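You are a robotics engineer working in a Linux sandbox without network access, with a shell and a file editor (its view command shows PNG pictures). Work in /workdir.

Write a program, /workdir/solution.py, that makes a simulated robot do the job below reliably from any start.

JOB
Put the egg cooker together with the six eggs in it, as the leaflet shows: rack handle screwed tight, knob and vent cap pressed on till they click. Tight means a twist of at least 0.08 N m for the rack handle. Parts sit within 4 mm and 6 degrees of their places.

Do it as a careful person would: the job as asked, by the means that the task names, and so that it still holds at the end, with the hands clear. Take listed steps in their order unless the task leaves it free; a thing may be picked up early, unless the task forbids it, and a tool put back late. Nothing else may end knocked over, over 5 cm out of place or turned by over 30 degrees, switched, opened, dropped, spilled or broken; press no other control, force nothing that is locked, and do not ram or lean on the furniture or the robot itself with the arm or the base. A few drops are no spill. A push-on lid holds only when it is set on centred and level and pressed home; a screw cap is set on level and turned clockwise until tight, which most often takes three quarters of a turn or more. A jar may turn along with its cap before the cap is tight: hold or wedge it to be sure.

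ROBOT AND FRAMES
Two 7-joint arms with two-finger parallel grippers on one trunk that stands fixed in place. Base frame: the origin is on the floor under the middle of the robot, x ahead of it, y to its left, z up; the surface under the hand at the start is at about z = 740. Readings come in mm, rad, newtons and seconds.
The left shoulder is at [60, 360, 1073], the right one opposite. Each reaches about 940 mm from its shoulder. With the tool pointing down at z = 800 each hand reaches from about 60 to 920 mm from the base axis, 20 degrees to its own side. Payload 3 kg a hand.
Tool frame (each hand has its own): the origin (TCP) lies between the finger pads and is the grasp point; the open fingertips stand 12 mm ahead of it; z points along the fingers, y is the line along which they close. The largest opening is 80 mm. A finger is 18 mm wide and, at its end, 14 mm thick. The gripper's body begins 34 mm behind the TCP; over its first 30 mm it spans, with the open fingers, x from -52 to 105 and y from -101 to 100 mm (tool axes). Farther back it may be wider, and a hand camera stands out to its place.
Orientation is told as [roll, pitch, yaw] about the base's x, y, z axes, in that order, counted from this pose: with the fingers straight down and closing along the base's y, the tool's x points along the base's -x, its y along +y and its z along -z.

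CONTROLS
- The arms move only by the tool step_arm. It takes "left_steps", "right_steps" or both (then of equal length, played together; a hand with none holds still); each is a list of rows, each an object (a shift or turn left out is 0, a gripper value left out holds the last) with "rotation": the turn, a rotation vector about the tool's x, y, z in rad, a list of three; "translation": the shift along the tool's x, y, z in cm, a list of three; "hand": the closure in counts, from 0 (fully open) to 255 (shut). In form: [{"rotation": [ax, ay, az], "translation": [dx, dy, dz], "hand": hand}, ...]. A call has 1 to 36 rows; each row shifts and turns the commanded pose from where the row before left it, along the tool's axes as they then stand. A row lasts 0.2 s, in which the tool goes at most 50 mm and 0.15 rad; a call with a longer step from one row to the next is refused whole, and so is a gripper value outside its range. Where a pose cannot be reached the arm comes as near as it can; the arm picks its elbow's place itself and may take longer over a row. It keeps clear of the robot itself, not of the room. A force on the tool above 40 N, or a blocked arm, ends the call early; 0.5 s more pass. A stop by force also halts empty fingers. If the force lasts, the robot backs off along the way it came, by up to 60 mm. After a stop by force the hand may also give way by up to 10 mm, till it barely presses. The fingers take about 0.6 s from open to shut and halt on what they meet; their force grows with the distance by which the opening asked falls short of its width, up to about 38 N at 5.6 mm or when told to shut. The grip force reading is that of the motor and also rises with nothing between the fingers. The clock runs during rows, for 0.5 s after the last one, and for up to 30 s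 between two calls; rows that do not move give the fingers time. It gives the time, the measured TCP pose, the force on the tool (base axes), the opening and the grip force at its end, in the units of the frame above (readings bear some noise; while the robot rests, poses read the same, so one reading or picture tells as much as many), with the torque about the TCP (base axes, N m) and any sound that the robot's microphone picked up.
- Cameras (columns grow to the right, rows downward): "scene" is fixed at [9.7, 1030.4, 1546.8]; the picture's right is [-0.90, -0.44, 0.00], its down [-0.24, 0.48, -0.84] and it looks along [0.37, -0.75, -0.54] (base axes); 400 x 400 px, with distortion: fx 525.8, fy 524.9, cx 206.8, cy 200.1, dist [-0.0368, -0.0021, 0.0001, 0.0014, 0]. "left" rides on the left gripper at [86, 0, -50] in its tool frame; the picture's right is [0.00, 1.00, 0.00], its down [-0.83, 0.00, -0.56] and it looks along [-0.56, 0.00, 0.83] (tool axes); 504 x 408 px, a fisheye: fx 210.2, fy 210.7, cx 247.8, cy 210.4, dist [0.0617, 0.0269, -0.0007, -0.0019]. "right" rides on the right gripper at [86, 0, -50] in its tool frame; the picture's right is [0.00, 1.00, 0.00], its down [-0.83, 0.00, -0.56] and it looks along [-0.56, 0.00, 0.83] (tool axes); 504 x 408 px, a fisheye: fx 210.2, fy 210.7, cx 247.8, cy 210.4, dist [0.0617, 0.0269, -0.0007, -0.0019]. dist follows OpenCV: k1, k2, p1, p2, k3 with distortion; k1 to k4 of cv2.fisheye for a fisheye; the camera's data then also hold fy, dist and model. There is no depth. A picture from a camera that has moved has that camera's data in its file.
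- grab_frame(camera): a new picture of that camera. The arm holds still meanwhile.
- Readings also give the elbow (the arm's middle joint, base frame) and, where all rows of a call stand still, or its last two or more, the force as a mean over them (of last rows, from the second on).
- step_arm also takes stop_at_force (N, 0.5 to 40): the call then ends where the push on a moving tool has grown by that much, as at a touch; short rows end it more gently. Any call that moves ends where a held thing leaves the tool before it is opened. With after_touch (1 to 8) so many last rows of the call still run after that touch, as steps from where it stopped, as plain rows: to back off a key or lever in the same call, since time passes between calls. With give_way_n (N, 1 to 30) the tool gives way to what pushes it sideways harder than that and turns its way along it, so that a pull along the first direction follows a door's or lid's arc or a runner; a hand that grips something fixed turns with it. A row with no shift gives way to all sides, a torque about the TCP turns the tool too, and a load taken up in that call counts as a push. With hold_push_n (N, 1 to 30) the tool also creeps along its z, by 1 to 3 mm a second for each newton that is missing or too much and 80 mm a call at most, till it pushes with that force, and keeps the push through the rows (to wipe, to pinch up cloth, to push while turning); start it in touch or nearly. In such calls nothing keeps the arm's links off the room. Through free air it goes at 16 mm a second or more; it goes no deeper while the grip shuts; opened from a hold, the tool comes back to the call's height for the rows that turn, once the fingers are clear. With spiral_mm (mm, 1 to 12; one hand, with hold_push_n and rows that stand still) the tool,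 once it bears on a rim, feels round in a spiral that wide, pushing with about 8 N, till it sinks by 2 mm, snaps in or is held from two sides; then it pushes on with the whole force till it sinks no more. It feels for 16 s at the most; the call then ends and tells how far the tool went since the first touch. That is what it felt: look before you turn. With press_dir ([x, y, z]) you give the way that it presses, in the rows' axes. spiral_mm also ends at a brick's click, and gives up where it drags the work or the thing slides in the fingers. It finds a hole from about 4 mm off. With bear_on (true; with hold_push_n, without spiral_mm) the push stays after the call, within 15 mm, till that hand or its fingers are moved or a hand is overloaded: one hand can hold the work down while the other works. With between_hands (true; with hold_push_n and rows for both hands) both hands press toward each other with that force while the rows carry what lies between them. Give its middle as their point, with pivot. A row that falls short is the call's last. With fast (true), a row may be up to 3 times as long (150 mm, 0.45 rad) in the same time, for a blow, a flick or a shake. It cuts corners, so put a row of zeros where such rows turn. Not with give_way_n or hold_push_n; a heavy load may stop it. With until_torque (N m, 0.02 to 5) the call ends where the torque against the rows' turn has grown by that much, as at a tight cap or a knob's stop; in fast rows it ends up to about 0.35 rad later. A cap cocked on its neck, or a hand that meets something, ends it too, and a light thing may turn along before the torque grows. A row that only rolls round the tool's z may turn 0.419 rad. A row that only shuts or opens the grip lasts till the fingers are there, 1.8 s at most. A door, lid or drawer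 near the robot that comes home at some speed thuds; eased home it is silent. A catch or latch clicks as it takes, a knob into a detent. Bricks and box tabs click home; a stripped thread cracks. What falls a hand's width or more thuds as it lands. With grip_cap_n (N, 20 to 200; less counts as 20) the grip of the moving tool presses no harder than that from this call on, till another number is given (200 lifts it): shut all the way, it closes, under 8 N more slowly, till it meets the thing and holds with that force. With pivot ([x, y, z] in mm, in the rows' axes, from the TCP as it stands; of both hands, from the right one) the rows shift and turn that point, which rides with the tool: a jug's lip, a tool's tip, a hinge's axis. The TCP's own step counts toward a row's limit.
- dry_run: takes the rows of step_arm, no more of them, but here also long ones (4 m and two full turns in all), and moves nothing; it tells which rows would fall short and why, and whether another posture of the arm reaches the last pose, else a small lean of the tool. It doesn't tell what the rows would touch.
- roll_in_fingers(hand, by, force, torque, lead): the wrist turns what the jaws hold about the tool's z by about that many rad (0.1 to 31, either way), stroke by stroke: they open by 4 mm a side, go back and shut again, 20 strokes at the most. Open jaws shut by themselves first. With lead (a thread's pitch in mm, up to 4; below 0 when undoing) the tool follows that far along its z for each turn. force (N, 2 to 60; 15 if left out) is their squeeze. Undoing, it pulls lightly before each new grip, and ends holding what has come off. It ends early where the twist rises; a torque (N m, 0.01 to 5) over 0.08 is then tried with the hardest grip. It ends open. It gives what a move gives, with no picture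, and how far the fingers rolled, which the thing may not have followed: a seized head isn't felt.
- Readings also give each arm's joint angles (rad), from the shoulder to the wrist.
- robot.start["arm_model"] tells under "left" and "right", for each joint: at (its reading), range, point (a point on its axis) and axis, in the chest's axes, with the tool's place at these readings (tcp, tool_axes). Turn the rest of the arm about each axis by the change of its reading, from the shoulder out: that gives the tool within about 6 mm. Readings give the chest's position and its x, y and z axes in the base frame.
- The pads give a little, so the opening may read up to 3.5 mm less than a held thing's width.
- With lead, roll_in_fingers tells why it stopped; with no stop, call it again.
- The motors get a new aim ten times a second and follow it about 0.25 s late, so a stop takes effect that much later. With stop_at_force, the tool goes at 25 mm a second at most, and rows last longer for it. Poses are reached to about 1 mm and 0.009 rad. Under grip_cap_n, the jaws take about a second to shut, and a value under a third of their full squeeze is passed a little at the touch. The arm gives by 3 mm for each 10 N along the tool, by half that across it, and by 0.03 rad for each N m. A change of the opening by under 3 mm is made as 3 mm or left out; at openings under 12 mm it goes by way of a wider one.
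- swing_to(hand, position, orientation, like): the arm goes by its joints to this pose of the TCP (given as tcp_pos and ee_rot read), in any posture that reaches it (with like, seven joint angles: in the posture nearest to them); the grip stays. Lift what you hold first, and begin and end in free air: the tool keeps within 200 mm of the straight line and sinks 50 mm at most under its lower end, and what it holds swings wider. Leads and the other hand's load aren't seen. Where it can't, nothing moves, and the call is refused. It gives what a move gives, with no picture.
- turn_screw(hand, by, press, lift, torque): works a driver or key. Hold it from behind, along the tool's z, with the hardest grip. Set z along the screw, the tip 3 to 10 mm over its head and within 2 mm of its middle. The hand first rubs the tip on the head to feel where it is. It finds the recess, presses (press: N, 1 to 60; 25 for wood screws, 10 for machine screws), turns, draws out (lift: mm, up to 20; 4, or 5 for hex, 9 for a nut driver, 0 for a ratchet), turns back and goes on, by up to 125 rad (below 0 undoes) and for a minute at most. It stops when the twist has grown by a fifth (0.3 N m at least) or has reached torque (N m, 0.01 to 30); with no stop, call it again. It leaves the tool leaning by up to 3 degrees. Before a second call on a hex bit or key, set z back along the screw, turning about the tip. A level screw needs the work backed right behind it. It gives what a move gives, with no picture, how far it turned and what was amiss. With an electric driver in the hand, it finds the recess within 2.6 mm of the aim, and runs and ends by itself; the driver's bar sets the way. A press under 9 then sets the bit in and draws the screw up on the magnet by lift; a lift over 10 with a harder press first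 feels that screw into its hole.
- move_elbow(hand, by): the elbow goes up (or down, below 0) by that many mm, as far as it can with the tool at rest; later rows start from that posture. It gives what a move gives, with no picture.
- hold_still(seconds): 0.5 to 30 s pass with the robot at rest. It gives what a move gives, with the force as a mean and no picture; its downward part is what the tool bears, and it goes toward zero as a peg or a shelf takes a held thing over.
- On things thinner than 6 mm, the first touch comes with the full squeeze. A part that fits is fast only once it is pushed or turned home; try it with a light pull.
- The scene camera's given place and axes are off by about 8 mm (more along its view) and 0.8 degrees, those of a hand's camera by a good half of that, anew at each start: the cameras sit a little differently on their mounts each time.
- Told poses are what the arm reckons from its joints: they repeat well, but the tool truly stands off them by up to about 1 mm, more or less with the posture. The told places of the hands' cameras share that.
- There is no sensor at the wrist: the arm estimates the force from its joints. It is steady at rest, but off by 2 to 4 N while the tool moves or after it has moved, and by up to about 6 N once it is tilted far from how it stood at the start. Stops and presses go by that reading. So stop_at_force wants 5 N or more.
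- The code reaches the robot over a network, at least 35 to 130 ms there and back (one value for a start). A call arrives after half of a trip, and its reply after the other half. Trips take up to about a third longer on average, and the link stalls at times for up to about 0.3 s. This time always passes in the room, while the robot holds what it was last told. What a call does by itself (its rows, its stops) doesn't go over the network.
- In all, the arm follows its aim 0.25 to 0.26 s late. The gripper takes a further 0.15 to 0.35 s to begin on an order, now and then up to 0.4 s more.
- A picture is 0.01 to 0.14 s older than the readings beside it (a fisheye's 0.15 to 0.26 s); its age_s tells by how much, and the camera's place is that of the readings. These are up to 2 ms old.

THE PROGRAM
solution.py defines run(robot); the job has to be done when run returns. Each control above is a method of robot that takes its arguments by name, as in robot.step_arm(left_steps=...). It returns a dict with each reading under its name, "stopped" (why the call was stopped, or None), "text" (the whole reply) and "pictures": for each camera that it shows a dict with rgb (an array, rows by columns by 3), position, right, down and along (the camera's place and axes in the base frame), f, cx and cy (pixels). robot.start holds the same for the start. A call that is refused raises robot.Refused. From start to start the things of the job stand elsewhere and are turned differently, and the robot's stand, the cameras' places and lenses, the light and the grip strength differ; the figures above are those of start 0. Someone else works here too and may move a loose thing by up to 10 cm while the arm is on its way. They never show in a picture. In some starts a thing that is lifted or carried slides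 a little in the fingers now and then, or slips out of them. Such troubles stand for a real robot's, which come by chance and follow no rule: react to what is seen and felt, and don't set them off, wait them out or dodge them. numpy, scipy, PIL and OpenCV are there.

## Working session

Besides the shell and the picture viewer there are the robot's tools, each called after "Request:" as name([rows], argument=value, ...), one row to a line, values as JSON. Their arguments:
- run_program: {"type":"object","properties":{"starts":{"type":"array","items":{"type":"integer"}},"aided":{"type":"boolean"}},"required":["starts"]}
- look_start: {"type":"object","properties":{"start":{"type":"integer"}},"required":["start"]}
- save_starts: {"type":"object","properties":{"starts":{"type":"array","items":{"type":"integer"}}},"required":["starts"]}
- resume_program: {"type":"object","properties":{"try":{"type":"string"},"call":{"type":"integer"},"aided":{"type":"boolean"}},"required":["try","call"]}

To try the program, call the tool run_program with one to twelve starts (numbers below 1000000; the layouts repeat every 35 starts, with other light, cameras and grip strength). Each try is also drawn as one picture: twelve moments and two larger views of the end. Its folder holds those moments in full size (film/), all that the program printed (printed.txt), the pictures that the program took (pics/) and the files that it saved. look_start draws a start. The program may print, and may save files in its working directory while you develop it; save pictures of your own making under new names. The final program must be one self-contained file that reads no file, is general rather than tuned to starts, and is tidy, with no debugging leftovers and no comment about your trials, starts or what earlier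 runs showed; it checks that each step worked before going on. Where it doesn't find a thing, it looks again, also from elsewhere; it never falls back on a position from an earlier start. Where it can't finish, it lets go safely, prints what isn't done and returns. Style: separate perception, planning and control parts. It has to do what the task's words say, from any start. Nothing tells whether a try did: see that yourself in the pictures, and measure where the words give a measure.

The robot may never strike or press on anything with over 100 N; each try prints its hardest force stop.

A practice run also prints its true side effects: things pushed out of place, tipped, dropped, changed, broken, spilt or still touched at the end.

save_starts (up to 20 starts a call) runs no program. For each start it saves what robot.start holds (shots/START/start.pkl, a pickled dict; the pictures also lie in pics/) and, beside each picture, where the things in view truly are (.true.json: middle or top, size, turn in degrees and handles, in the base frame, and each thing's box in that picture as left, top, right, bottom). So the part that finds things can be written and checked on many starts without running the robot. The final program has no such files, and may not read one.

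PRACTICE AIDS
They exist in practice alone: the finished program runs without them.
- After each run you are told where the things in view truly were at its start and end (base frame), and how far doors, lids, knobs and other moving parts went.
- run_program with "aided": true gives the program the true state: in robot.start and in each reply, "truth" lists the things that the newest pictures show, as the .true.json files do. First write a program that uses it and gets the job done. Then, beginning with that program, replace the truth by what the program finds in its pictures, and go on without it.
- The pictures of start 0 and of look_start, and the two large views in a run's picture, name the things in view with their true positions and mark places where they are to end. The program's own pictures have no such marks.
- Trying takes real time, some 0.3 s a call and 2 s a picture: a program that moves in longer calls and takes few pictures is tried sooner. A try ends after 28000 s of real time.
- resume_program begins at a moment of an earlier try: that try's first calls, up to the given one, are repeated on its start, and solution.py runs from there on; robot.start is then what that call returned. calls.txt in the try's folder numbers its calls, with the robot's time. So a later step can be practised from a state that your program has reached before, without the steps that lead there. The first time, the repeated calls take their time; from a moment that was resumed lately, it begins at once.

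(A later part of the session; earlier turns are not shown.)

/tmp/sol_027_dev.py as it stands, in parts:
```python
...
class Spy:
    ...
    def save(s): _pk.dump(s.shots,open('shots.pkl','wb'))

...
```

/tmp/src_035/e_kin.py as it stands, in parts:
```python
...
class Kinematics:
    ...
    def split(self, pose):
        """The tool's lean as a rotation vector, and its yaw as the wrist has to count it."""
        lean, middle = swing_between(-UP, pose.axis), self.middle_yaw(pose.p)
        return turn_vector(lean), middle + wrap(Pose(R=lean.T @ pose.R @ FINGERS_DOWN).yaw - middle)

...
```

Request:
run_program(starts=[59,60,63,65,99,102,104,134,136,166,167,173])

```text
start 59: the program ran to its end; ended at 773 s after 343 calls; force stops 0; side effects: none; picture: runs/035_start59/film.png
truly, at the start (base frame, mm): egg cooker base middle [555.0, 103.0, 768.0], turned -86.0 degrees; egg rack middle [477.0, 428.0, 765.0], turned -101.0 degrees; fresh egg middle [477.0, -134.0, 772.0], turned -83.0 degrees; fresh egg middle [548.0, -126.0, 772.0], turned -83.0 degrees; fresh egg middle [484.0, -196.0, 772.0], turned -83.0 degrees; fresh egg middle [556.0, -187.0, 772.0], turned -83.0 degrees; fresh egg middle [492.0, -257.0, 772.0], turned -83.0 degrees; fresh egg middle [563.0, -249.0, 772.0], turned -83.0 degrees; upper tier middle [710.0, 341.0, 799.0], turned 12.0 degrees; poaching cup middle [731.0, 181.0, 756.0], turned -91.0 degrees; poaching cup middle [730.0, 98.0, 756.0], turned -78.0 degrees; poaching cup middle [736.0, 12.0, 756.0], turned -84.0 degrees; poaching cup middle [825.0, 33.0, 756.0], turned 12.0 degrees; cooker lid middle [747.0, -181.0, 778.0], turned -72.0 degrees; water beaker middle [536.0, -47.0, 773.0], turned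 101.0 degrees; rack handle middle [551.0, 275.0, 752.0], turned 83.0 degrees
truly, at the end (base frame, mm): egg cooker base middle [554.0, 103.0, 768.0], turned -86.0 degrees; egg rack middle [587.0, 105.0, 805.0], turned -84.0 degrees; fresh egg middle [546.0, 162.0, 813.0], turned -132.0 degrees; fresh egg middle [552.0, 102.0, 813.0], turned -178.0 degrees; fresh egg middle [621.0, 109.0, 813.0], turned -62.0 degrees; fresh egg middle [627.0, 49.0, 812.0], turned -24.0 degrees; fresh egg middle [558.0, 42.0, 813.0], turned 12.0 degrees; upper tier middle [587.0, 106.0, 847.0], turned 94.0 degrees; poaching cup middle [550.0, 153.0, 878.0], turned -72.0 degrees; poaching cup middle [622.0, 57.0, 878.0], turned -83.0 degrees; poaching cup middle [616.0, 158.0, 878.0], turned -82.0 degrees; poaching cup middle [559.0, 54.0, 878.0], turned 19.0 degrees; cooker lid middle [586.0, 106.0, 914.0], turned -86.0 degrees; water beaker middle [476.0, 57.0, 787.0], turned 145.0 degrees; steam vent cap middle [586.0, 106.0, 954.0], turned -159.0 degrees; timer knob middle [473.0, 135.0, 779.0], turned 19.0 degrees

start 60: the program ran to its end; ended at 758 s after 328 calls; force stops 0; side effects: none; picture: runs/035_start60/film.png
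truly, at the start (base frame, mm): egg cooker base middle [381.0, -98.0, 768.0], turned -92.0 degrees; egg rack middle [362.0, 244.0, 765.0], turned -98.0 degrees; fresh egg middle [323.0, -339.0, 772.0], turned -85.0 degrees; fresh egg middle [277.0, -248.0, 768.0], turned -94.0 degrees; fresh egg middle [328.0, -400.0, 772.0], turned -85.0 degrees; fresh egg middle [399.0, -395.0, 772.0], turned -85.0 degrees; fresh egg middle [258.0, -457.0, 768.0], turned 104.0 degrees; fresh egg middle [404.0, -456.0, 772.0], turned -85.0 degrees; upper tier middle [538.0, 136.0, 799.0], turned -90.0 degrees; poaching cup middle [649.0, -47.0, 756.0], turned -154.0 degrees; poaching cup middle [546.0, -181.0, 756.0], turned 88.0 degrees; poaching cup middle [680.0, -347.0, 756.0], turned -180.0 degrees; poaching cup middle [674.0, -168.0, 756.0], turned -106.0 degrees; cooker lid middle [541.0, -398.0, 778.0], turned -94.0 degrees; water beaker middle [534.0, -101.0, 773.0], turned -34.0 degrees; rack handle middle [359.0, -246.0, 752.0], turned -162.0 degrees
truly, at the end (base frame, mm): egg cooker base middle [381.0, -98.0, 768.0], turned -92.0 degrees; egg rack middle [413.0, -100.0, 805.0], turned -92.0 degrees; fresh egg middle [446.0, -161.0, 813.0], turned -135.0 degrees; fresh egg middle [378.0, -99.0, 813.0], turned 74.0 degrees; fresh egg middle [376.0, -159.0, 813.0], turned 61.0 degrees; upper tier middle [415.0, -99.0, 847.0], turned -92.0 degrees; poaching cup middle [380.0, -148.0, 878.0], turned -155.0 degrees; poaching cup middle [383.0, -46.0, 878.0], turned 93.0 degrees; poaching cup middle [446.0, -150.0, 878.0], turned -175.0 degrees; poaching cup middle [449.0, -49.0, 878.0], turned -109.0 degrees; cooker lid middle [417.0, -99.0, 914.0], turned -92.0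 degrees; water beaker middle [298.0, -135.0, 787.0], turned -36.0 degrees; rack handle middle [413.0, -100.0, 843.0], turned -118.0 degrees; steam vent cap middle [417.0, -99.0, 954.0], turned -142.0 degrees; timer knob middle [304.0, -57.0, 779.0], turned 80.0 degrees; dye box middle [342.0, -555.0, 748.0], turned -2.0 degrees

start 63: the program ran to its end; ended at 1778 s after 671 calls; force stops 1, the hardest at 48 N; side effects: ec egg2 broken; picture: runs/035_start63/film.png
truly, at the start (base frame, mm): egg cooker base middle [572.0, 3.0, 768.0], turned -89.0 degrees; egg rack middle [577.0, 240.0, 765.0], turned -77.0 degrees; fresh egg middle [515.0, -229.0, 772.0], turned -94.0 degrees; fresh egg middle [726.0, -180.0, 768.0], turned 144.0 degrees; fresh egg middle [511.0, -291.0, 772.0], turned -94.0 degrees; fresh egg middle [583.0, -296.0, 772.0], turned -94.0 degrees; fresh egg middle [507.0, -353.0, 772.0], turned -94.0 degrees; fresh egg middle [639.0, -375.0, 768.0], turned -7.0 degrees; upper tier middle [793.0, 251.0, 799.0], turned -104.0 degrees; poaching cup middle [731.0, 87.0, 756.0], turned -92.0 degrees; poaching cup middle [755.0, -15.0, 756.0], turned -105.0 degrees; poaching cup middle [766.0, -103.0, 756.0], turned -90.0 degrees; poaching cup middle [855.0, -87.0, 756.0], turned 17.0 degrees; cooker lid middle [788.0, -320.0, 778.0], turned 175.0 degrees; water beaker middle [566.0, -148.0, 773.0], turned -122.0 degrees; rack handle middle [494.0, -145.0, 762.0], turned -69.0 degrees
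truly, at the end (base frame, mm): egg cooker base middle [572.0, 3.0, 768.0], turned -89.0 degrees; egg rack middle [603.0, 3.0, 805.0], turned -88.0 degrees; fresh egg middle [636.0, 64.0, 813.0], turned -24.0 degrees; fresh egg middle [568.0, 2.0, 813.0], turned 125.0 degrees; fresh egg middle [5696.0, -20301.0, -60000.0], turned -64.0 degrees; fresh egg middle [640.0, -56.0, 813.0], turned -15.0 degrees; fresh egg middle [570.0, -58.0, 813.0], turned -74.0 degrees; fresh egg middle [638.0, 4.0, 813.0], turned -15.0 degrees; upper tier middle [775.0, 269.0, 799.0], turned -14.0 degrees; poaching cup middle [731.0, 87.0, 756.0], turned -92.0 degrees; poaching cup middle [755.0, -15.0, 756.0], turned -105.0 degrees; poaching cup middle [766.0, -103.0, 756.0], turned -90.0 degrees; poaching cup middle [855.0, -87.0, 756.0], turned 17.0 degrees; cooker lid middle [788.0, -320.0, 778.0], turned 175.0 degrees; water beaker middle [492.0, -40.0, 787.0], turned -99.0 degrees; rack handle middle [603.0, 3.0, 843.0], turned -66.0 degrees
Stopped: there is no way to go on with the egg. Not in place: egg, upper tier, poaching cup, lid, vent cap.

start 65: the program ran to its end; ended at 992 s after 403 calls; force stops 0; side effects: none; picture: runs/035_start65/film.png
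truly, at the start (base frame, mm): egg cooker base middle [505.0, -45.0, 768.0], turned -86.0 degrees; egg rack middle [440.0, 198.0, 765.0], turned -82.0 degrees; fresh egg middle [426.0, -299.0, 772.0], turned -86.0 degrees; fresh egg middle [504.0, -220.0, 768.0], turned 111.0 degrees; fresh egg middle [430.0, -361.0, 772.0], turned -86.0 degrees; fresh egg middle [502.0, -356.0, 772.0], turned -86.0 degrees; fresh egg middle [434.0, -423.0, 772.0], turned -86.0 degrees; fresh egg middle [506.0, -418.0, 772.0], turned -86.0 degrees; upper tier middle [623.0, 194.0, 799.0], turned -89.0 degrees; poaching cup middle [696.0, 35.0, 756.0], turned -89.0 degrees; poaching cup middle [667.0, -60.0, 756.0], turned -90.0 degrees; poaching cup middle [765.0, -227.0, 756.0], turned 111.0 degrees; poaching cup middle [764.0, -62.0, 756.0], turned -41.0 degrees; cooker lid middle [637.0, -322.0, 778.0], turned -88.0 degrees; water beaker middle [714.0, -152.0, 773.0], turned -79.0 degrees; rack handle middle [402.0, -212.0, 762.0], turned -94.0 degrees
truly, at the end (base frame, mm): egg cooker base middle [505.0, -45.0, 768.0], turned -87.0 degrees; egg rack middle [538.0, -44.0, 805.0], turned -87.0 degrees; fresh egg middle [503.0, -47.0, 813.0], turned 26.0 degrees; fresh egg middle [573.0, -42.0, 812.0], turned 93.0 degrees; fresh egg middle [506.0, -106.0, 813.0], turned -154.0 degrees; fresh egg middle [576.0, -102.0, 813.0], turned 38.0 degrees; fresh egg middle [499.0, 13.0, 813.0], turned 115.0 degrees; upper tier middle [538.0, -44.0, 847.0], turned -86.0 degrees; poaching cup middle [502.0, 3.0, 878.0], turned -94.0 degrees; poaching cup middle [574.0, -91.0, 878.0], turned 83.0 degrees; poaching cup middle [508.0, -96.0, 878.0], turned 117.0 degrees; poaching cup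 middle [568.0, 9.0, 878.0], turned -37.0 degrees; cooker lid middle [539.0, -44.0, 914.0], turned -86.0 degrees; water beaker middle [426.0, -90.0, 787.0], turned -76.0 degrees; steam vent cap middle [539.0, -44.0, 954.0], turned -5.0 degrees; timer knob middle [425.0, -12.0, 779.0], turned -128.0 degrees

start 99: the program ran to its end; ended at 841 s after 368 calls; force stops 0; side effects: none; picture: runs/035_start99/film.png
truly, at the start (base frame, mm): egg cooker base middle [547.0, -109.0, 768.0], turned -90.0 degrees; egg rack middle [479.0, 202.0, 765.0], turned 90.0 degrees; fresh egg middle [469.0, -342.0, 772.0], turned -91.0 degrees; fresh egg middle [541.0, -343.0, 772.0], turned -91.0 degrees; fresh egg middle [468.0, -404.0, 772.0], turned -91.0 degrees; fresh egg middle [540.0, -405.0, 772.0], turned -91.0 degrees; fresh egg middle [417.0, -473.0, 768.0], turned -175.0 degrees; fresh egg middle [539.0, -467.0, 772.0], turned -91.0 degrees; upper tier middle [757.0, 177.0, 799.0], turned -85.0 degrees; poaching cup middle [784.0, -11.0, 756.0], turned 114.0 degrees; poaching cup middle [718.0, -121.0, 756.0], turned -89.0 degrees; poaching cup middle [583.0, 47.0, 756.0], turned -5.0 degrees; poaching cup middle [793.0, -149.0, 756.0], turned -87.0 degrees; cooker lid middle [687.0, -372.0, 778.0], turned -88.0 degrees; water beaker middle [535.0, -268.0, 773.0], turned -69.0 degrees; rack handle middle [471.0, -248.0, 762.0], turned -87.0 degrees
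truly, at the end (base frame, mm): egg cooker base middle [545.0, -111.0, 768.0], turned -89.0 degrees; egg rack middle [577.0, -110.0, 805.0], turned 91.0 degrees; fresh egg middle [541.0, -51.0, 813.0], turned -21.0 degrees; fresh egg middle [614.0, -169.0, 813.0], turned 38.0 degrees; fresh egg middle [544.0, -171.0, 813.0], turned -120.0 degrees; fresh egg middle [542.0, -111.0, 813.0], turned 106.0 degrees; upper tier middle [579.0, -109.0, 847.0], turned -89.0 degrees; poaching cup middle [611.0, -58.0, 878.0], turned 124.0 degrees; poaching cup middle [548.0, -159.0, 878.0], turned -59.0 degrees; poaching cup middle [546.0, -60.0, 878.0], turned -133.0 degrees; poaching cup middle [614.0, -158.0, 878.0], turned -87.0 degrees; cooker lid middle [580.0, -108.0, 914.0], turned -89.0 degrees; water beaker middle [464.0, -153.0, 787.0], turned -88.0 degrees; steam vent cap middle [580.0, -108.0, 954.0], turned 175.0 degrees; timer knob middle [466.0, -75.0, 779.0], turned 67.0 degrees; dye box middle [492.0, -555.0, 748.0], turned -2.0 degrees

start 102: the program ran to its end; ended at 709 s after 322 calls; force stops 0; side effects: none; picture: runs/035_start102/film.png
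truly, at the start (base frame, mm): egg cooker base middle [447.0, -10.0, 768.0], turned -90.0 degrees; egg rack middle [393.0, 288.0, 765.0], turned -172.0 degrees; fresh egg middle [371.0, -224.0, 772.0], turned -91.0 degrees; fresh egg middle [443.0, -224.0, 772.0], turned -91.0 degrees; fresh egg middle [371.0, -286.0, 772.0], turned -91.0 degrees; fresh egg middle [443.0, -286.0, 772.0], turned -91.0 degrees; fresh egg middle [319.0, -345.0, 768.0], turned -118.0 degrees; fresh egg middle [442.0, -348.0, 772.0], turned -91.0 degrees; upper tier middle [611.0, 250.0, 799.0], turned 104.0 degrees; poaching cup middle [607.0, 68.0, 756.0], turned -94.0 degrees; poaching cup middle [617.0, -10.0, 756.0], turned -90.0 degrees; poaching cup middle [610.0, -85.0, 756.0], turned -97.0 degrees; poaching cup middle [700.0, -29.0, 756.0], turned -13.0 degrees; cooker lid middle [684.0, -285.0, 778.0], turned 42.0 degrees; water beaker middle [437.0, 148.0, 773.0], turned -87.0 degrees; rack handle middle [343.0, -152.0, 752.0], turned -3.0 degrees
truly, at the end (base frame, mm): egg cooker base middle [447.0, -10.0, 768.0], turned -90.0 degrees; egg rack middle [480.0, -10.0, 805.0], turned -89.0 degrees; fresh egg middle [444.0, 49.0, 813.0], turned -124.0 degrees; fresh egg middle [515.0, -9.0, 812.0], turned -59.0 degrees; fresh egg middle [447.0, -71.0, 813.0], turned -114.0 degrees; fresh egg middle [445.0, -11.0, 812.0], turned 91.0 degrees; fresh egg middle [517.0, -70.0, 813.0], turned -17.0 degrees; upper tier middle [481.0, -10.0, 847.0], turned 90.0 degrees; poaching cup middle [513.0, 41.0, 878.0], turned 64.0 degrees; poaching cup middle [449.0, 39.0, 878.0], turned -106.0 degrees; poaching cup middle [448.0, -61.0, 878.0], turned -18.0 degrees; poaching cup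 middle [513.0, -62.0, 878.0], turned -13.0 degrees; cooker lid middle [480.0, -11.0, 914.0], turned 90.0 degrees; water beaker middle [365.0, -49.0, 787.0], turned -117.0 degrees; steam vent cap middle [480.0, -11.0, 954.0], turned 166.0 degrees; timer knob middle [369.0, 28.0, 779.0], turned -105.0 degrees

start 104: the program ran to its end; ended at 831 s after 361 calls; force stops 0; side effects: none; picture: runs/035_start104/film.png
truly, at the start (base frame, mm): egg cooker base middle [448.0, 90.0, 768.0], turned -90.0 degrees; egg rack middle [394.0, 326.0, 765.0], turned -80.0 degrees; fresh egg middle [349.0, -141.0, 772.0], turned -82.0 degrees; fresh egg middle [420.0, -131.0, 772.0], turned -82.0 degrees; fresh egg middle [358.0, -202.0, 772.0], turned -82.0 degrees; fresh egg middle [429.0, -192.0, 772.0], turned -82.0 degrees; fresh egg middle [367.0, -263.0, 772.0], turned -82.0 degrees; fresh egg middle [438.0, -253.0, 772.0], turned -82.0 degrees; upper tier middle [636.0, 348.0, 799.0], turned -15.0 degrees; poaching cup middle [609.0, 159.0, 756.0], turned -94.0 degrees; poaching cup middle [703.0, 162.0, 756.0], turned -177.0 degrees; poaching cup middle [619.0, 68.0, 756.0], turned 92.0 degrees; poaching cup middle [726.0, -30.0, 756.0], turned 98.0 degrees; cooker lid middle [587.0, -172.0, 778.0], turned -88.0 degrees; water beaker middle [710.0, 84.0, 773.0], turned 121.0 degrees; rack handle middle [351.0, -64.0, 762.0], turned -96.0 degrees
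truly, at the end (base frame, mm): egg cooker base middle [447.0, 90.0, 768.0], turned -90.0 degrees; egg rack middle [478.0, 90.0, 805.0], turned -90.0 degrees; fresh egg middle [444.0, 30.0, 813.0], turned -94.0 degrees; fresh egg middle [513.0, 90.0, 812.0], turned -59.0 degrees; fresh egg middle [443.0, 90.0, 813.0], turned -170.0 degrees; fresh egg middle [513.0, 150.0, 813.0], turned -106.0 degrees; fresh egg middle [514.0, 30.0, 812.0], turned -120.0 degrees; fresh egg middle [443.0, 150.0, 813.0], turned -133.0 degrees; upper tier middle [481.0, 90.0, 847.0], turned -90.0 degrees; poaching cup middle [447.0, 140.0, 878.0], turned -169.0 degrees; poaching cup middle [514.0, 41.0, 878.0], turned -178.0 degrees; poaching cup middle [449.0, 41.0, 878.0], turned 114.0 degrees; poaching cup middle [513.0, 140.0, 878.0], turned 120.0 degrees; cooker lid middle [480.0, 90.0, 914.0], turned -90.0 degrees; water beaker middle [366.0, 49.0, 787.0], turned 122.0 degrees; steam vent cap middle [480.0, 90.0, 954.0], turned 89.0 degrees

start 134: the program ran to its end; ended at 986 s after 390 calls; force stops 0; side effects: none; picture: runs/035_start134/film.png
truly, at the start (base frame, mm): egg cooker base middle [547.0, -110.0, 768.0], turned -90.0 degrees; egg rack middle [479.0, 201.0, 765.0], turned 90.0 degrees; fresh egg middle [469.0, -342.0, 772.0], turned -91.0 degrees; fresh egg middle [541.0, -344.0, 772.0], turned -91.0 degrees; fresh egg middle [468.0, -404.0, 772.0], turned -91.0 degrees; fresh egg middle [540.0, -405.0, 772.0], turned -91.0 degrees; fresh egg middle [417.0, -473.0, 768.0], turned -175.0 degrees; fresh egg middle [539.0, -467.0, 772.0], turned -91.0 degrees; upper tier middle [757.0, 177.0, 799.0], turned -85.0 degrees; poaching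 cup middle [784.0, -11.0, 756.0], turned 114.0 degrees; poaching cup middle [718.0, -121.0, 756.0], turned -89.0 degrees; poaching cup middle [583.0, 47.0, 756.0], turned -5.0 degrees; poaching cup middle [793.0, -149.0, 756.0], turned -87.0 degrees; cooker lid middle [687.0, -372.0, 778.0], turned -88.0 degrees; water beaker middle [535.0, -268.0, 773.0], turned -69.0 degrees; rack handle middle [471.0, -248.0, 762.0], turned -87.0 degrees
truly, at the end (base frame, mm): egg cooker base middle [548.0, -110.0, 768.0], turned -90.0 degrees; egg rack middle [580.0, -111.0, 805.0], turned 91.0 degrees; fresh egg middle [544.0, -52.0, 813.0], turned -23.0 degrees; fresh egg middle [546.0, -112.0, 813.0], turned 76.0 degrees; fresh egg middle [617.0, -170.0, 812.0], turned 32.0 degrees; fresh egg middle [547.0, -172.0, 812.0], turned -147.0 degrees; upper tier middle [581.0, -111.0, 847.0], turned -90.0 degrees; poaching cup middle [549.0, -61.0, 878.0], turned -150.0 degrees; poaching cup middle [550.0, -161.0, 878.0], turned -39.0 degrees; poaching cup middle [615.0, -61.0, 878.0], turned 8.0 degrees; poaching cup middle [615.0, -161.0, 878.0], turned -88.0 degrees; cooker lid middle [583.0, -111.0, 914.0], turned -90.0 degrees; water beaker middle [466.0, -150.0, 787.0], turned -80.0 degrees; steam vent cap middle [583.0, -111.0, 954.0], turned 172.0 degrees; timer knob middle [469.0, -72.0, 779.0], turned 57.0 degrees; dye box middle [492.0, -555.0, 748.0], turned -2.0 degrees

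start 136: the program ran to its end; ended at 772 s after 334 calls; force stops 0; side effects: none; picture: runs/035_start136/film.png
truly, at the start (base frame, mm): egg cooker base middle [597.0, -10.0, 768.0], turned -90.0 degrees; egg rack middle [551.0, 244.0, 765.0], turned -96.0 degrees; fresh egg middle [498.0, -240.0, 772.0], turned -85.0 degrees; fresh egg middle [570.0, -234.0, 772.0], turned -85.0 degrees; fresh egg middle [504.0, -302.0, 772.0], turned -85.0 degrees; fresh egg middle [576.0, -295.0, 772.0], turned -85.0 degrees; fresh egg middle [509.0, -364.0, 772.0], turned -85.0 degrees; fresh egg middle [581.0, -357.0, 772.0], turned -85.0 degrees; upper tier middle [746.0, 241.0, 799.0], turned -92.0 degrees; poaching cup middle [761.0, 64.0, 756.0], turned -97.0 degrees; poaching cup middle [863.0, 79.0, 756.0], turned 117.0 degrees; poaching cup middle [777.0, -112.0, 756.0], turned -97.0 degrees; poaching cup middle [857.0, -14.0, 756.0], turned 29.0 degrees; cooker lid middle [737.0, -272.0, 778.0], turned -88.0 degrees; water beaker middle [603.0, -157.0, 773.0], turned -89.0 degrees; rack handle middle [545.0, -150.0, 752.0], turned 69.0 degrees
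truly, at the end (base frame, mm): egg cooker base middle [597.0, -10.0, 768.0], turned -90.0 degrees; egg rack middle [629.0, -11.0, 805.0], turned -90.0 degrees; fresh egg middle [664.0, -70.0, 812.0], turned -30.0 degrees; fresh egg middle [594.0, 49.0, 813.0], turned -54.0 degrees; fresh egg middle [594.0, -71.0, 813.0], turned -32.0 degrees; fresh egg middle [664.0, -11.0, 813.0], turned -79.0 degrees; fresh egg middle [594.0, -11.0, 813.0], turned -103.0 degrees; upper tier middle [631.0, -10.0, 847.0], turned -90.0 degrees; poaching cup middle [597.0, -59.0, 878.0], turned -103.0 degrees; poaching cup middle [596.0, 41.0, 878.0], turned -47.0 degrees; poaching cup middle [663.0, 40.0, 878.0], turned -99.0 degrees; poaching cup middle [664.0, -60.0, 878.0], turned 93.0 degrees; cooker lid middle [631.0, -11.0, 914.0], turned -90.0 degrees; water beaker middle [515.0, -51.0, 787.0], turned -139.0 degrees; steam vent cap middle [631.0, -11.0, 954.0], turned -118.0 degrees; timer knob middle [519.0, 28.0, 779.0], turned -4.0 degrees

start 166: the program ran to its end; ended at 1065 s after 467 calls; force stops 0; side effects: none; picture: runs/035_start166/film.png
truly, at the start (base frame, mm): egg cooker base middle [584.0, -100.0, 768.0], turned -94.0 degrees; egg rack middle [557.0, 140.0, 765.0], turned -87.0 degrees; fresh egg middle [518.0, -319.0, 772.0], turned -90.0 degrees; fresh egg middle [590.0, -319.0, 772.0], turned -90.0 degrees; fresh egg middle [518.0, -381.0, 772.0], turned -90.0 degrees; fresh egg middle [590.0, -381.0, 772.0], turned -90.0 degrees; fresh egg middle [518.0, -443.0, 772.0], turned -90.0 degrees; fresh egg middle [617.0, -526.0, 761.0], turned -175.0 degrees; upper tier middle [724.0, 141.0, 799.0], turned -93.0 degrees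; poaching cup middle [798.0, -15.0, 756.0], turned -85.0 degrees; poaching cup middle [750.0, -126.0, 756.0], turned -93.0 degrees; poaching cup middle [787.0, -203.0, 756.0], turned -90.0 degrees; poaching cup middle [884.0, -186.0, 756.0], turned 41.0 degrees; cooker lid middle [806.0, -383.0, 778.0], turned -64.0 degrees; water beaker middle [552.0, -252.0, 773.0], turned -86.0 degrees; rack handle middle [499.0, -245.0, 752.0], turned 142.0 degrees
truly, at the end (base frame, mm): egg cooker base middle [585.0, -101.0, 768.0], turned -94.0 degrees; egg rack middle [617.0, -103.0, 805.0], turned -93.0 degrees; fresh egg middle [649.0, -164.0, 813.0], turned -50.0 degrees; fresh egg middle [582.0, -102.0, 813.0], turned 55.0 degrees; fresh egg middle [579.0, -161.0, 813.0], turned -119.0 degrees; fresh egg middle [584.0, -42.0, 813.0], turned -96.0 degrees; upper tier middle [618.0, -104.0, 847.0], turned -94.0 degrees; poaching cup middle [655.0, -58.0, 878.0], turned -101.0 degrees; poaching cup middle [582.0, -152.0, 878.0], turned -30.0 degrees; poaching cup middle [646.0, -156.0, 878.0], turned -87.0 degrees; poaching cup middle [590.0, -52.0, 878.0], turned 146.0 degrees; cooker lid middle [617.0, -103.0, 914.0], turned -94.0 degrees; water beaker middle [500.0, -136.0, 787.0], turned -100.0 degrees; steam vent cap middle [617.0, -103.0, 954.0], turned -39.0 degrees; timer knob middle [509.0, -57.0, 779.0], turned 93.0 degrees; dye box middle [540.0, -556.0, 748.0], turned -4.0 degrees

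start 167: the program ran to its end; ended at 1020 s after 463 calls; force stops 3, the hardest at 40 N; side effects: none; picture: runs/035_start167/film.png
truly, at the start (base frame, mm): egg cooker base middle [547.0, -60.0, 768.0], turned -90.0 degrees; egg rack middle [496.0, 209.0, 765.0], turned -84.0 degrees; fresh egg middle [423.0, -216.0, 768.0], turned -92.0 degrees; fresh egg middle [540.0, -270.0, 772.0], turned -90.0 degrees; fresh egg middle [468.0, -332.0, 772.0], turned -90.0 degrees; fresh egg middle [540.0, -332.0, 772.0], turned -90.0 degrees; fresh egg middle [424.0, -463.0, 762.0], turned -15.0 degrees; fresh egg middle [540.0, -394.0, 772.0], turned -90.0 degrees; upper tier middle [711.0, 219.0, 799.0], turned -3.0 degrees; poaching cup middle [709.0, 47.0, 756.0], turned -72.0 degrees; poaching cup middle [703.0, -64.0, 756.0], turned -87.0 degrees; poaching cup middle [713.0, -153.0, 756.0], turned -88.0 degrees; poaching cup middle [799.0, -95.0, 756.0], turned 83.0 degrees; cooker lid middle [680.0, -320.0, 778.0], turned -84.0 degrees; water beaker middle [518.0, -201.0, 773.0], turned 17.0 degrees; rack handle middle [411.0, -48.0, 752.0], turned 64.0 degrees
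truly, at the end (base frame, mm): egg cooker base middle [546.0, -61.0, 768.0], turned -89.0 degrees; egg rack middle [578.0, -61.0, 805.0], turned -89.0 degrees; fresh egg middle [613.0, -61.0, 813.0], turned -49.0 degrees; fresh egg middle [614.0, -120.0, 813.0], turned -136.0 degrees; fresh egg middle [544.0, -122.0, 813.0], turned -163.0 degrees; fresh egg middle [541.0, -2.0, 812.0], turned 62.0 degrees; fresh egg middle [543.0, -62.0, 813.0], turned -123.0 degrees; upper tier middle [579.0, -62.0, 847.0], turned -89.0 degrees; poaching cup middle [546.0, -113.0, 878.0], turned -76.0 degrees; poaching cup middle [547.0, -13.0, 878.0], turned -107.0 degrees; poaching cup middle [612.0, -12.0, 878.0], turned -95.0 degrees; poaching cup middle [613.0, -111.0, 878.0], turned 73.0 degrees; cooker lid middle [580.0, -62.0, 914.0], turned -89.0 degrees; water beaker middle [465.0, -103.0, 787.0], turned -11.0 degrees; steam vent cap middle [580.0, -62.0, 954.0], turned -74.0 degrees; timer knob middle [467.0, -24.0, 779.0], turned -48.0 degrees

start 173: the program ran to its end; ended at 782 s after 339 calls; force stops 0; side effects: none; picture: runs/035_start173/film.png
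truly, at the start (base frame, mm): egg cooker base middle [454.0, -54.0, 768.0], turned -90.0 degrees; egg rack middle [395.0, 161.0, 765.0], turned 94.0 degrees; fresh egg middle [408.0, -211.0, 768.0], turned 163.0 degrees; fresh egg middle [478.0, -288.0, 772.0], turned -90.0 degrees; fresh egg middle [406.0, -350.0, 772.0], turned -90.0 degrees; fresh egg middle [318.0, -423.0, 768.0], turned 88.0 degrees; fresh egg middle [406.0, -412.0, 772.0], turned -90.0 degrees; fresh egg middle [478.0, -412.0, 772.0], turned -90.0 degrees; upper tier middle [594.0, 185.0, 799.0], turned -89.0 degrees; poaching cup middle [640.0, 23.0, 756.0], turned -95.0 degrees; poaching cup middle [722.0, 193.0, 756.0], turned -15.0 degrees; poaching cup middle [621.0, -150.0, 756.0], turned -88.0 degrees; poaching cup middle [750.0, -72.0, 756.0], turned -73.0 degrees; cooker lid middle [638.0, -317.0, 778.0], turned -69.0 degrees; water beaker middle [475.0, -203.0, 773.0], turned -77.0 degrees; rack handle middle [335.0, -304.0, 752.0], turned -23.0 degrees
truly, at the end (base frame, mm): egg cooker base middle [451.0, -54.0, 768.0], turned -90.0 degrees; egg rack middle [483.0, -53.0, 805.0], turned 90.0 degrees; fresh egg middle [519.0, -113.0, 813.0], turned -24.0 degrees; fresh egg middle [448.0, -53.0, 813.0], turned -101.0 degrees; fresh egg middle [449.0, -113.0, 812.0], turned -150.0 degrees; upper tier middle [484.0, -54.0, 847.0], turned -90.0 degrees; poaching cup middle [517.0, -4.0, 878.0], turned -93.0 degrees; poaching cup middle [517.0, -104.0, 878.0], turned -11.0 degrees; poaching cup middle [451.0, -3.0, 878.0], turned -88.0 degrees; poaching cup middle [450.0, -105.0, 878.0], turned -78.0 degrees; cooker lid middle [484.0, -54.0, 914.0], turned -90.0 degrees; water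 beaker middle [369.0, -95.0, 787.0], turned -48.0 degrees; steam vent cap middle [484.0, -54.0, 954.0], turned -43.0 degrees; timer knob middle [372.0, -16.0, 779.0], turned 166.0 degrees; dye box middle [392.0, -505.0, 748.0], turned -2.0 degrees; yolk ball middle [539.0, 516.0, 755.0], turned -90.0 degrees
```

View /workdir/runs/035_start63/film.png

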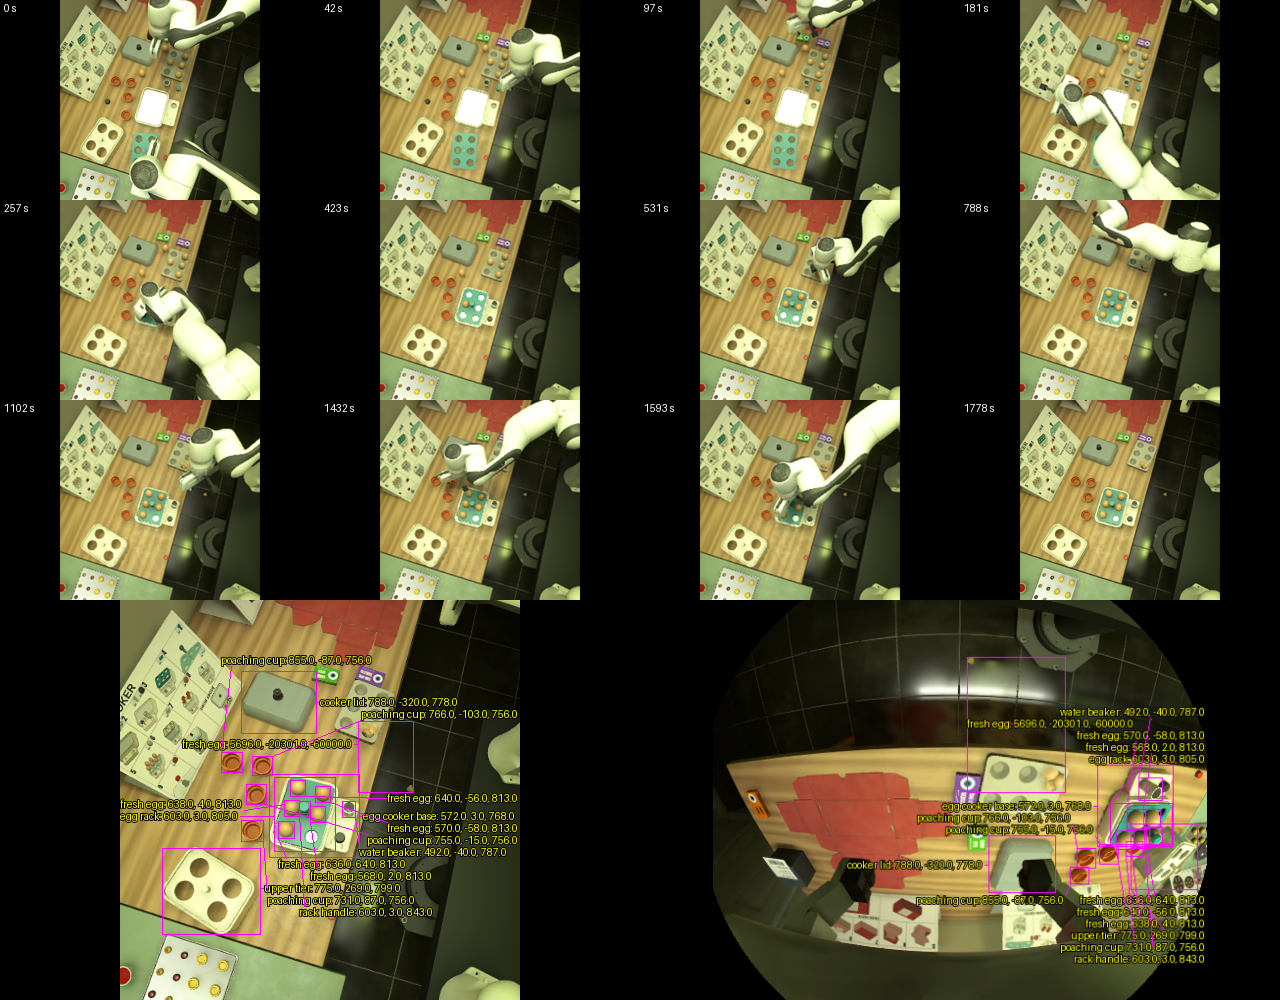

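```bash
cd /workdir; cat runs/035_start63/printed.txt | tail -5; wc -l runs/035_start63/calls.txt; head -5 runs/035_start63/calls.txt | cut -c1-300; grep -n -i -E "stop|thud|slip|left the|crack" runs/035_start63/calls.txt | cut -c1-260 | head -60; ls runs/035_start63/pics | wc -l
```

```text
Stopped: there is no way to go on with the egg. Not in place: egg, upper tier, poaching cup, lid, vent cap.
671 runs/035_start63/calls.txt
1 2.6 s step_arm
2 4.1 s step_arm
3 4.2 s grab_frame
4 7.1 s step_arm
5 7.2 s grab_frame
506
```

```bash
cd /workdir; ls runs/035_start63/ runs/035_start63/film; ls runs/035_start63/pics | awk 'NR%2==0' | tr '\n' ' ' | cut -c1-3000; awk '$2>400 && $2<640' runs/035_start63/calls.txt | tr '\n' ';' | sed 's/ s / /g; s/step_arm/S/g; s/grab_frame/G/g'
```

```text
runs/035_start63/:
calls.txt
film
film.png
pics
printed.txt
solution.py

runs/035_start63/film:
00_0s.png
01_42s.png
02_97s.png
03_181s.png
04_257s.png
05_423s.png
06_531s.png
07_788s.png
08_1102s.png
09_1432s.png
10_1593s.png
11_1778s.png
000_left.png 000_right.png 000_scene.png 003_left.png 006_left.png 008_left.png 011_left.png 014_left.png 018_right.png 020_right.png 023_right.png 025_right.png 028_right.png 031_right.png 033_right.png 036_right.png 038_right.png 041_right.png 043_right.png 047_right.png 049_right.png 052_right.png 054_right.png 057_right.png 059_right.png 065_left.png 072_left.png 079_left.png 083_left.png 091_left.png 100_left.png 102_left.png 109_left.png 116_left.png 118_left.png 120_left.png 122_left.png 129_left.png 136_left.png 138_left.png 145_left.png 152_left.png 155_left.png 165_left.png 168_right.png 175_right.png 181_right.png 183_right.png 188_right.png 194_right.png 201_right.png 203_right.png 208_right.png 215_right.png 221_right.png 223_right.png 226_right.png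 232_right.png 238_right.png 240_right.png 243_right.png 249_right.png 255_right.png 257_right.png 261_right.png 274_right.png 276_right.png 279_right.png 281_right.png 283_right.png 285_right.png 287_right.png 289_right.png 291_right.png 293_right.png 296_right.png 298_right.png 300_right.png 302_right.png 305_left.png 308_left.png 310_left.png 312_left.png 314_left.png 317_right.png 319_right.png 321_right.png 323_right.png 325_right.png 331_right.png 333_right.png 335_right.png 337_right.png 340_right.png 342_right.png 344_right.png 347_right.png 352_right.png 354_right.png 359_right.png 362_right.png 364_right.png 366_right.png 368_right.png 370_right.png 372_right.png 374_right.png 376_right.png 378_right.png 383_left.png 385_left.png 387_left.png 389_left.png 391_left.png 394_right.png 396_right.png 398_right.png 400_right.png 402_right.png 407_right.png 409_right.png 411_right.png 413_right.png 415_right.png 417_right.png 419_right.png 421_right.png 427_right.png 429_right.png 431_right.png 433_right.png 435_right.png 437_right.png 439_right.png 441_right.png 443_right.png 446_right.png 449_left.png 451_left.png 453_left.png 455_left.png 457_left.png 461_right.png 463_right.png 465_right.png 467_right.png 470_right.png 475_right.png 477_right.png 479_right.png 481_right.png 484_right.png 486_right.png 489_right.png 491_right.png 496_right.png 498_right.png 500_right.png 502_right.png 504_right.png 506_right.png 509_right.png 511_right.png 513_right.png 515_right.png 517_right.png 519_right.png 521_right.png 523_right.png 527_left.png 529_left.png 531_left.png 533_left.png 535_left.png 540_right.png 542_right.png 544_right.png 546_right.png 548_right.png 553_right.png 555_right.png 557_right.png 559_right.png 562_right.png 564_right.png 569_right.png 571_right.png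 573_right.png 575_right.png 577_right.png 579_right.png 581_right.png 583_right.png 585_right.png 587_right.png 591_right.png 593_right.png 595_right.png 597_right.png 601_left.png 603_left.png 605_left.png 607_left.png 609_left.png 612_right.png 614_right.png 616_right.png 618_right.png 620_right.png 627_right.png 629_right.png 631_right.png 633_right.png 635_right.png 637_right.png 639_right.png 641_right.png 643_right.pn
147 402.5 S;148 402.6 G;149 404.2 S;150 407.0 S;151 408.5 S;152 410.1 S;153 411.3 S;154 411.4 G;155 415.9 S;156 416.0 G;157 422.9 S;158 426.9 S;159 427.9 S;160 428.0 G;161 429.1 S;162 431.7 S;163 433.1 S;164 434.6 S;165 438.9 S;166 439.1 G;167 440.7 S;168 443.6 S;169 444.8 S;170 446.4 S;171 447.6 S;172 447.8 G;173 452.2 S;174 452.3 G;175 458.5 S;176 459.6 S;177 464.6 swing_to;178 467.7 S;179 467.8 G;180 468.9 S;181 471.5 S;182 472.9 S;183 474.3 S;184 478.9 S;185 479.0 G;186 480.6 S;187 483.3 S;188 484.8 S;189 486.4 S;190 487.6 S;191 487.7 G;192 491.9 S;193 492.1 G;194 499.1 S;195 499.2 G;196 500.3 S;197 502.9 S;198 504.3 S;199 505.7 S;200 510.9 S;201 511.0 G;202 512.6 S;203 515.6 S;204 517.1 S;205 518.7 S;206 519.9 S;207 520.0 G;208 524.5 S;209 524.6 G;210 530.8 S;211 530.9 G;212 532.0 S;213 534.6 S;214 536.0 S;215 537.4 S;216 542.8 S;217 542.9 G;218 544.5 S;219 547.4 S;220 548.6 S;221 550.2 S;222 551.4 S;223 551.5 G;224 556.1 S;225 556.2 G;226 564.2 S;227 565.2 S;228 565.3 G;229 566.4 S;230 569.0 S;231 570.6 S;232 572.0 S;233 574.4 S;234 575.3 S;235 578.2 S;236 579.0 S;237 582.0 S;238 583.6 swing_to;239 586.5 S;240 587.5 S;241 587.6 G;242 590.9 S;243 591.0 G;244 604.2 S;245 604.3 G;246 608.2 S;247 608.3 G;248 609.7 S;249 609.8 G;250 613.7 S;251 613.8 G;252 625.7 S;253 625.8 G;254 629.3 S;255 629.4 G;256 632.7 S;257 632.8 G;258 635.3 S;259 635.4 G;
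```

```bash
cd /workdir; cat > /tmp/mont.py <<'E'
import sys,glob
from PIL import Image, ImageDraw
d=sys.argv[1]; a,b=int(sys.argv[2]),int(sys.argv[3])
fs=[f for f in sorted(glob.glob(d+'/pics/*.png')) if a<=int(f.split('/')[-1][:3])<=b]
W=4; w,h=378,306
im=Image.new('RGB',(W*w,((len(fs)+W-1)//W)*h))
for i,f in enumerate(fs):
    p=Image.open(f).resize((w,h)); ImageDraw.Draw(p).text((3,3),f.split('/')[-1],fill=(255,255,0)); im.paste(p,((i%W)*w,(i//W)*h))
im.save('/workdir/v/a.png'); print(len(fs))
E
python3 /tmp/mont.py runs/035_start63 238 279; grep -c . runs/035_start63/calls.txt; cat runs/035_start63/pics/261_right.json | head -30
```

```text
10
671
{"position": [427.7, -308.8, 871.0], "right": [-0.203, 0.9791, -0.004], "down": [0.8073, 0.1697, 0.5653], "along": [0.5542, 0.1115, -0.8249], "f": 210.2, "cx": 247.8, "cy": 210.4, "fy": 210.7, "dist": [0.0617, 0.0269, -0.0007, -0.0019], "model": "fisheye", "age_s": 0.165}
```

View /workdir/v/a.png

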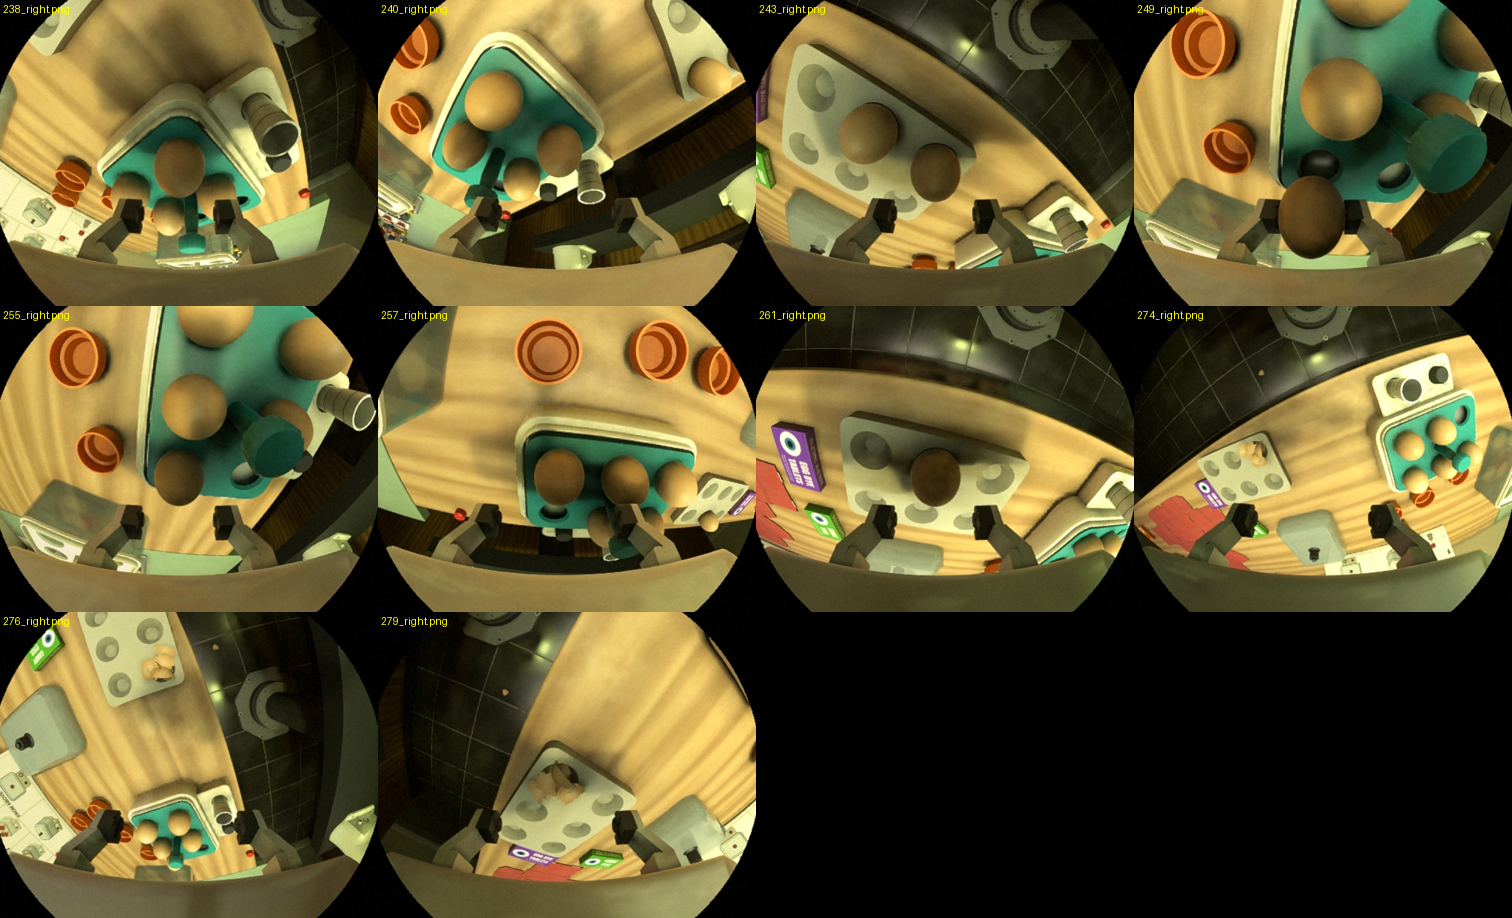

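```bash
cd /workdir; cat > solution.py <<'E'
def run(robot):
    print(robot.start["text"])
    robot.grab_frame(camera="right")
E
grep -n "def pick\|def carry\|def lift\|def grip\|def take\|def fetch\|def move\|def go\|def follow\|def play" src/g_ctl.py src/h_job.py; wc -l src/*.py
```

```text
src/g_ctl.py:61:    def play(self, rows, **options):
src/g_ctl.py:85:    def move(self, pose, stride=20, **options):
src/h_job.py:243:    def take(self, part, pick):
src/h_job.py:261:    def lift(self):
src/h_job.py:289:    def carry(self, pose):
    20 src/a_head.py
   328 src/b_geom.py
    84 src/c_parts.py
   160 src/d_see.py
    49 src/d_see2.py
   332 src/d_see3.py
   170 src/d_see4.py
   124 src/e_kin.py
   441 src/f_plan.py
   177 src/f_plan2.py
   154 src/g_ctl.py
   554 src/h_job.py
  2593 total
```

Request:
resume_program(try="035_start63", call=233)

```text
start 63: the program ran to its end; ended at 575 s after 1 calls; force stops 0; side effects: ec egg2 is still touched; picture: runs/036_start63/film.png
truly, at the start (base frame, mm): egg cooker base middle [572.0, 3.0, 768.0], turned -89.0 degrees; egg rack middle [577.0, 240.0, 765.0], turned -77.0 degrees; fresh egg middle [515.0, -229.0, 772.0], turned -94.0 degrees; fresh egg middle [726.0, -180.0, 768.0], turned 144.0 degrees; fresh egg middle [511.0, -291.0, 772.0], turned -94.0 degrees; fresh egg middle [583.0, -296.0, 772.0], turned -94.0 degrees; fresh egg middle [507.0, -353.0, 772.0], turned -94.0 degrees; fresh egg middle [639.0, -375.0, 768.0], turned -7.0 degrees; upper tier middle [793.0, 251.0, 799.0], turned -104.0 degrees; poaching cup middle [731.0, 87.0, 756.0], turned -92.0 degrees; poaching cup middle [755.0, -15.0, 756.0], turned -105.0 degrees; poaching cup middle [766.0, -103.0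, 756.0], turned -90.0 degrees; poaching cup middle [855.0, -87.0, 756.0], turned 17.0 degrees; cooker lid middle [788.0, -320.0, 778.0], turned 175.0 degrees; water beaker middle [566.0, -148.0, 773.0], turned -122.0 degrees; rack handle middle [494.0, -145.0, 762.0], turned -69.0 degrees
truly, at the end (base frame, mm): egg cooker base middle [572.0, 3.0, 768.0], turned -89.0 degrees; egg rack middle [603.0, 3.0, 805.0], turned -88.0 degrees; fresh egg middle [636.0, 64.0, 813.0], turned -24.0 degrees; fresh egg middle [568.0, 2.0, 813.0], turned 125.0 degrees; fresh egg middle [504.0, -191.0, 770.0], turned -62.0 degrees; fresh egg middle [640.0, -56.0, 813.0], turned -15.0 degrees; fresh egg middle [570.0, -58.0, 813.0], turned -74.0 degrees; fresh egg middle [638.0, 4.0, 813.0], turned -15.0 degrees; upper tier middle [775.0, 269.0, 799.0], turned -14.0 degrees; poaching cup middle [731.0, 87.0, 756.0], turned -92.0 degrees; poaching cup middle [755.0, -15.0, 756.0], turned -105.0 degrees; poaching cup middle [766.0, -103.0, 756.0], turned -90.0 degrees; poaching cup middle [855.0, -87.0, 756.0], turned 17.0 degrees; cooker lid middle [788.0, -320.0, 778.0], turned 175.0 degrees; water beaker middle [492.0, -40.0, 787.0], turned -99.0 degrees; rack handle middle [603.0, 3.0, 843.0], turned -66.0 degrees
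time_s: 574.4
left_tcp_pos: [398.3, 519.9, 1079.0]
left_ee_rot: [-0.001, -0.002, 0.003]
left_ft_force: [-0.2, -1.2, 0.8]
left_moment: [0.09, -0.09, -0.02]
left_width: 38.5
left_gripper_force: 0.0
left_joint angles: [-0.356, -0.548, -0.08, 2.585, -0.045, 1.103, -0.4]
left_elbow: [-31.0, 333.0, 1386.1]
right_tcp_pos: [512.0, -184.4, 803.0]
right_ee_rot: [0.002, 0.005, 0.356]
right_ft_force: [0.4, 0.1, 0.3]
right_moment: [-0.16, -0.04, 0.1]
right_width: 29.2
right_gripper_force: 0.1
right_joint angles: [-0.094, 0.391, 0.405, 2.417, -0.394, 0.396, 0.295]
right_elbow: [252.9, -345.1, 1336.0]
right joints allow a turn about the tool's z of: [2.793, -4.363]
chest position: [-0.1, 0.2, 1073.1]
chest axes: [[1.0, 0.0001, 0.0], [-0.0001, 1.0, 0.0], [0.0, 0.0, 1.0]]
stopped in row 8 (right hand): the held thing left the tool; the commanded pose is now the measured one
```

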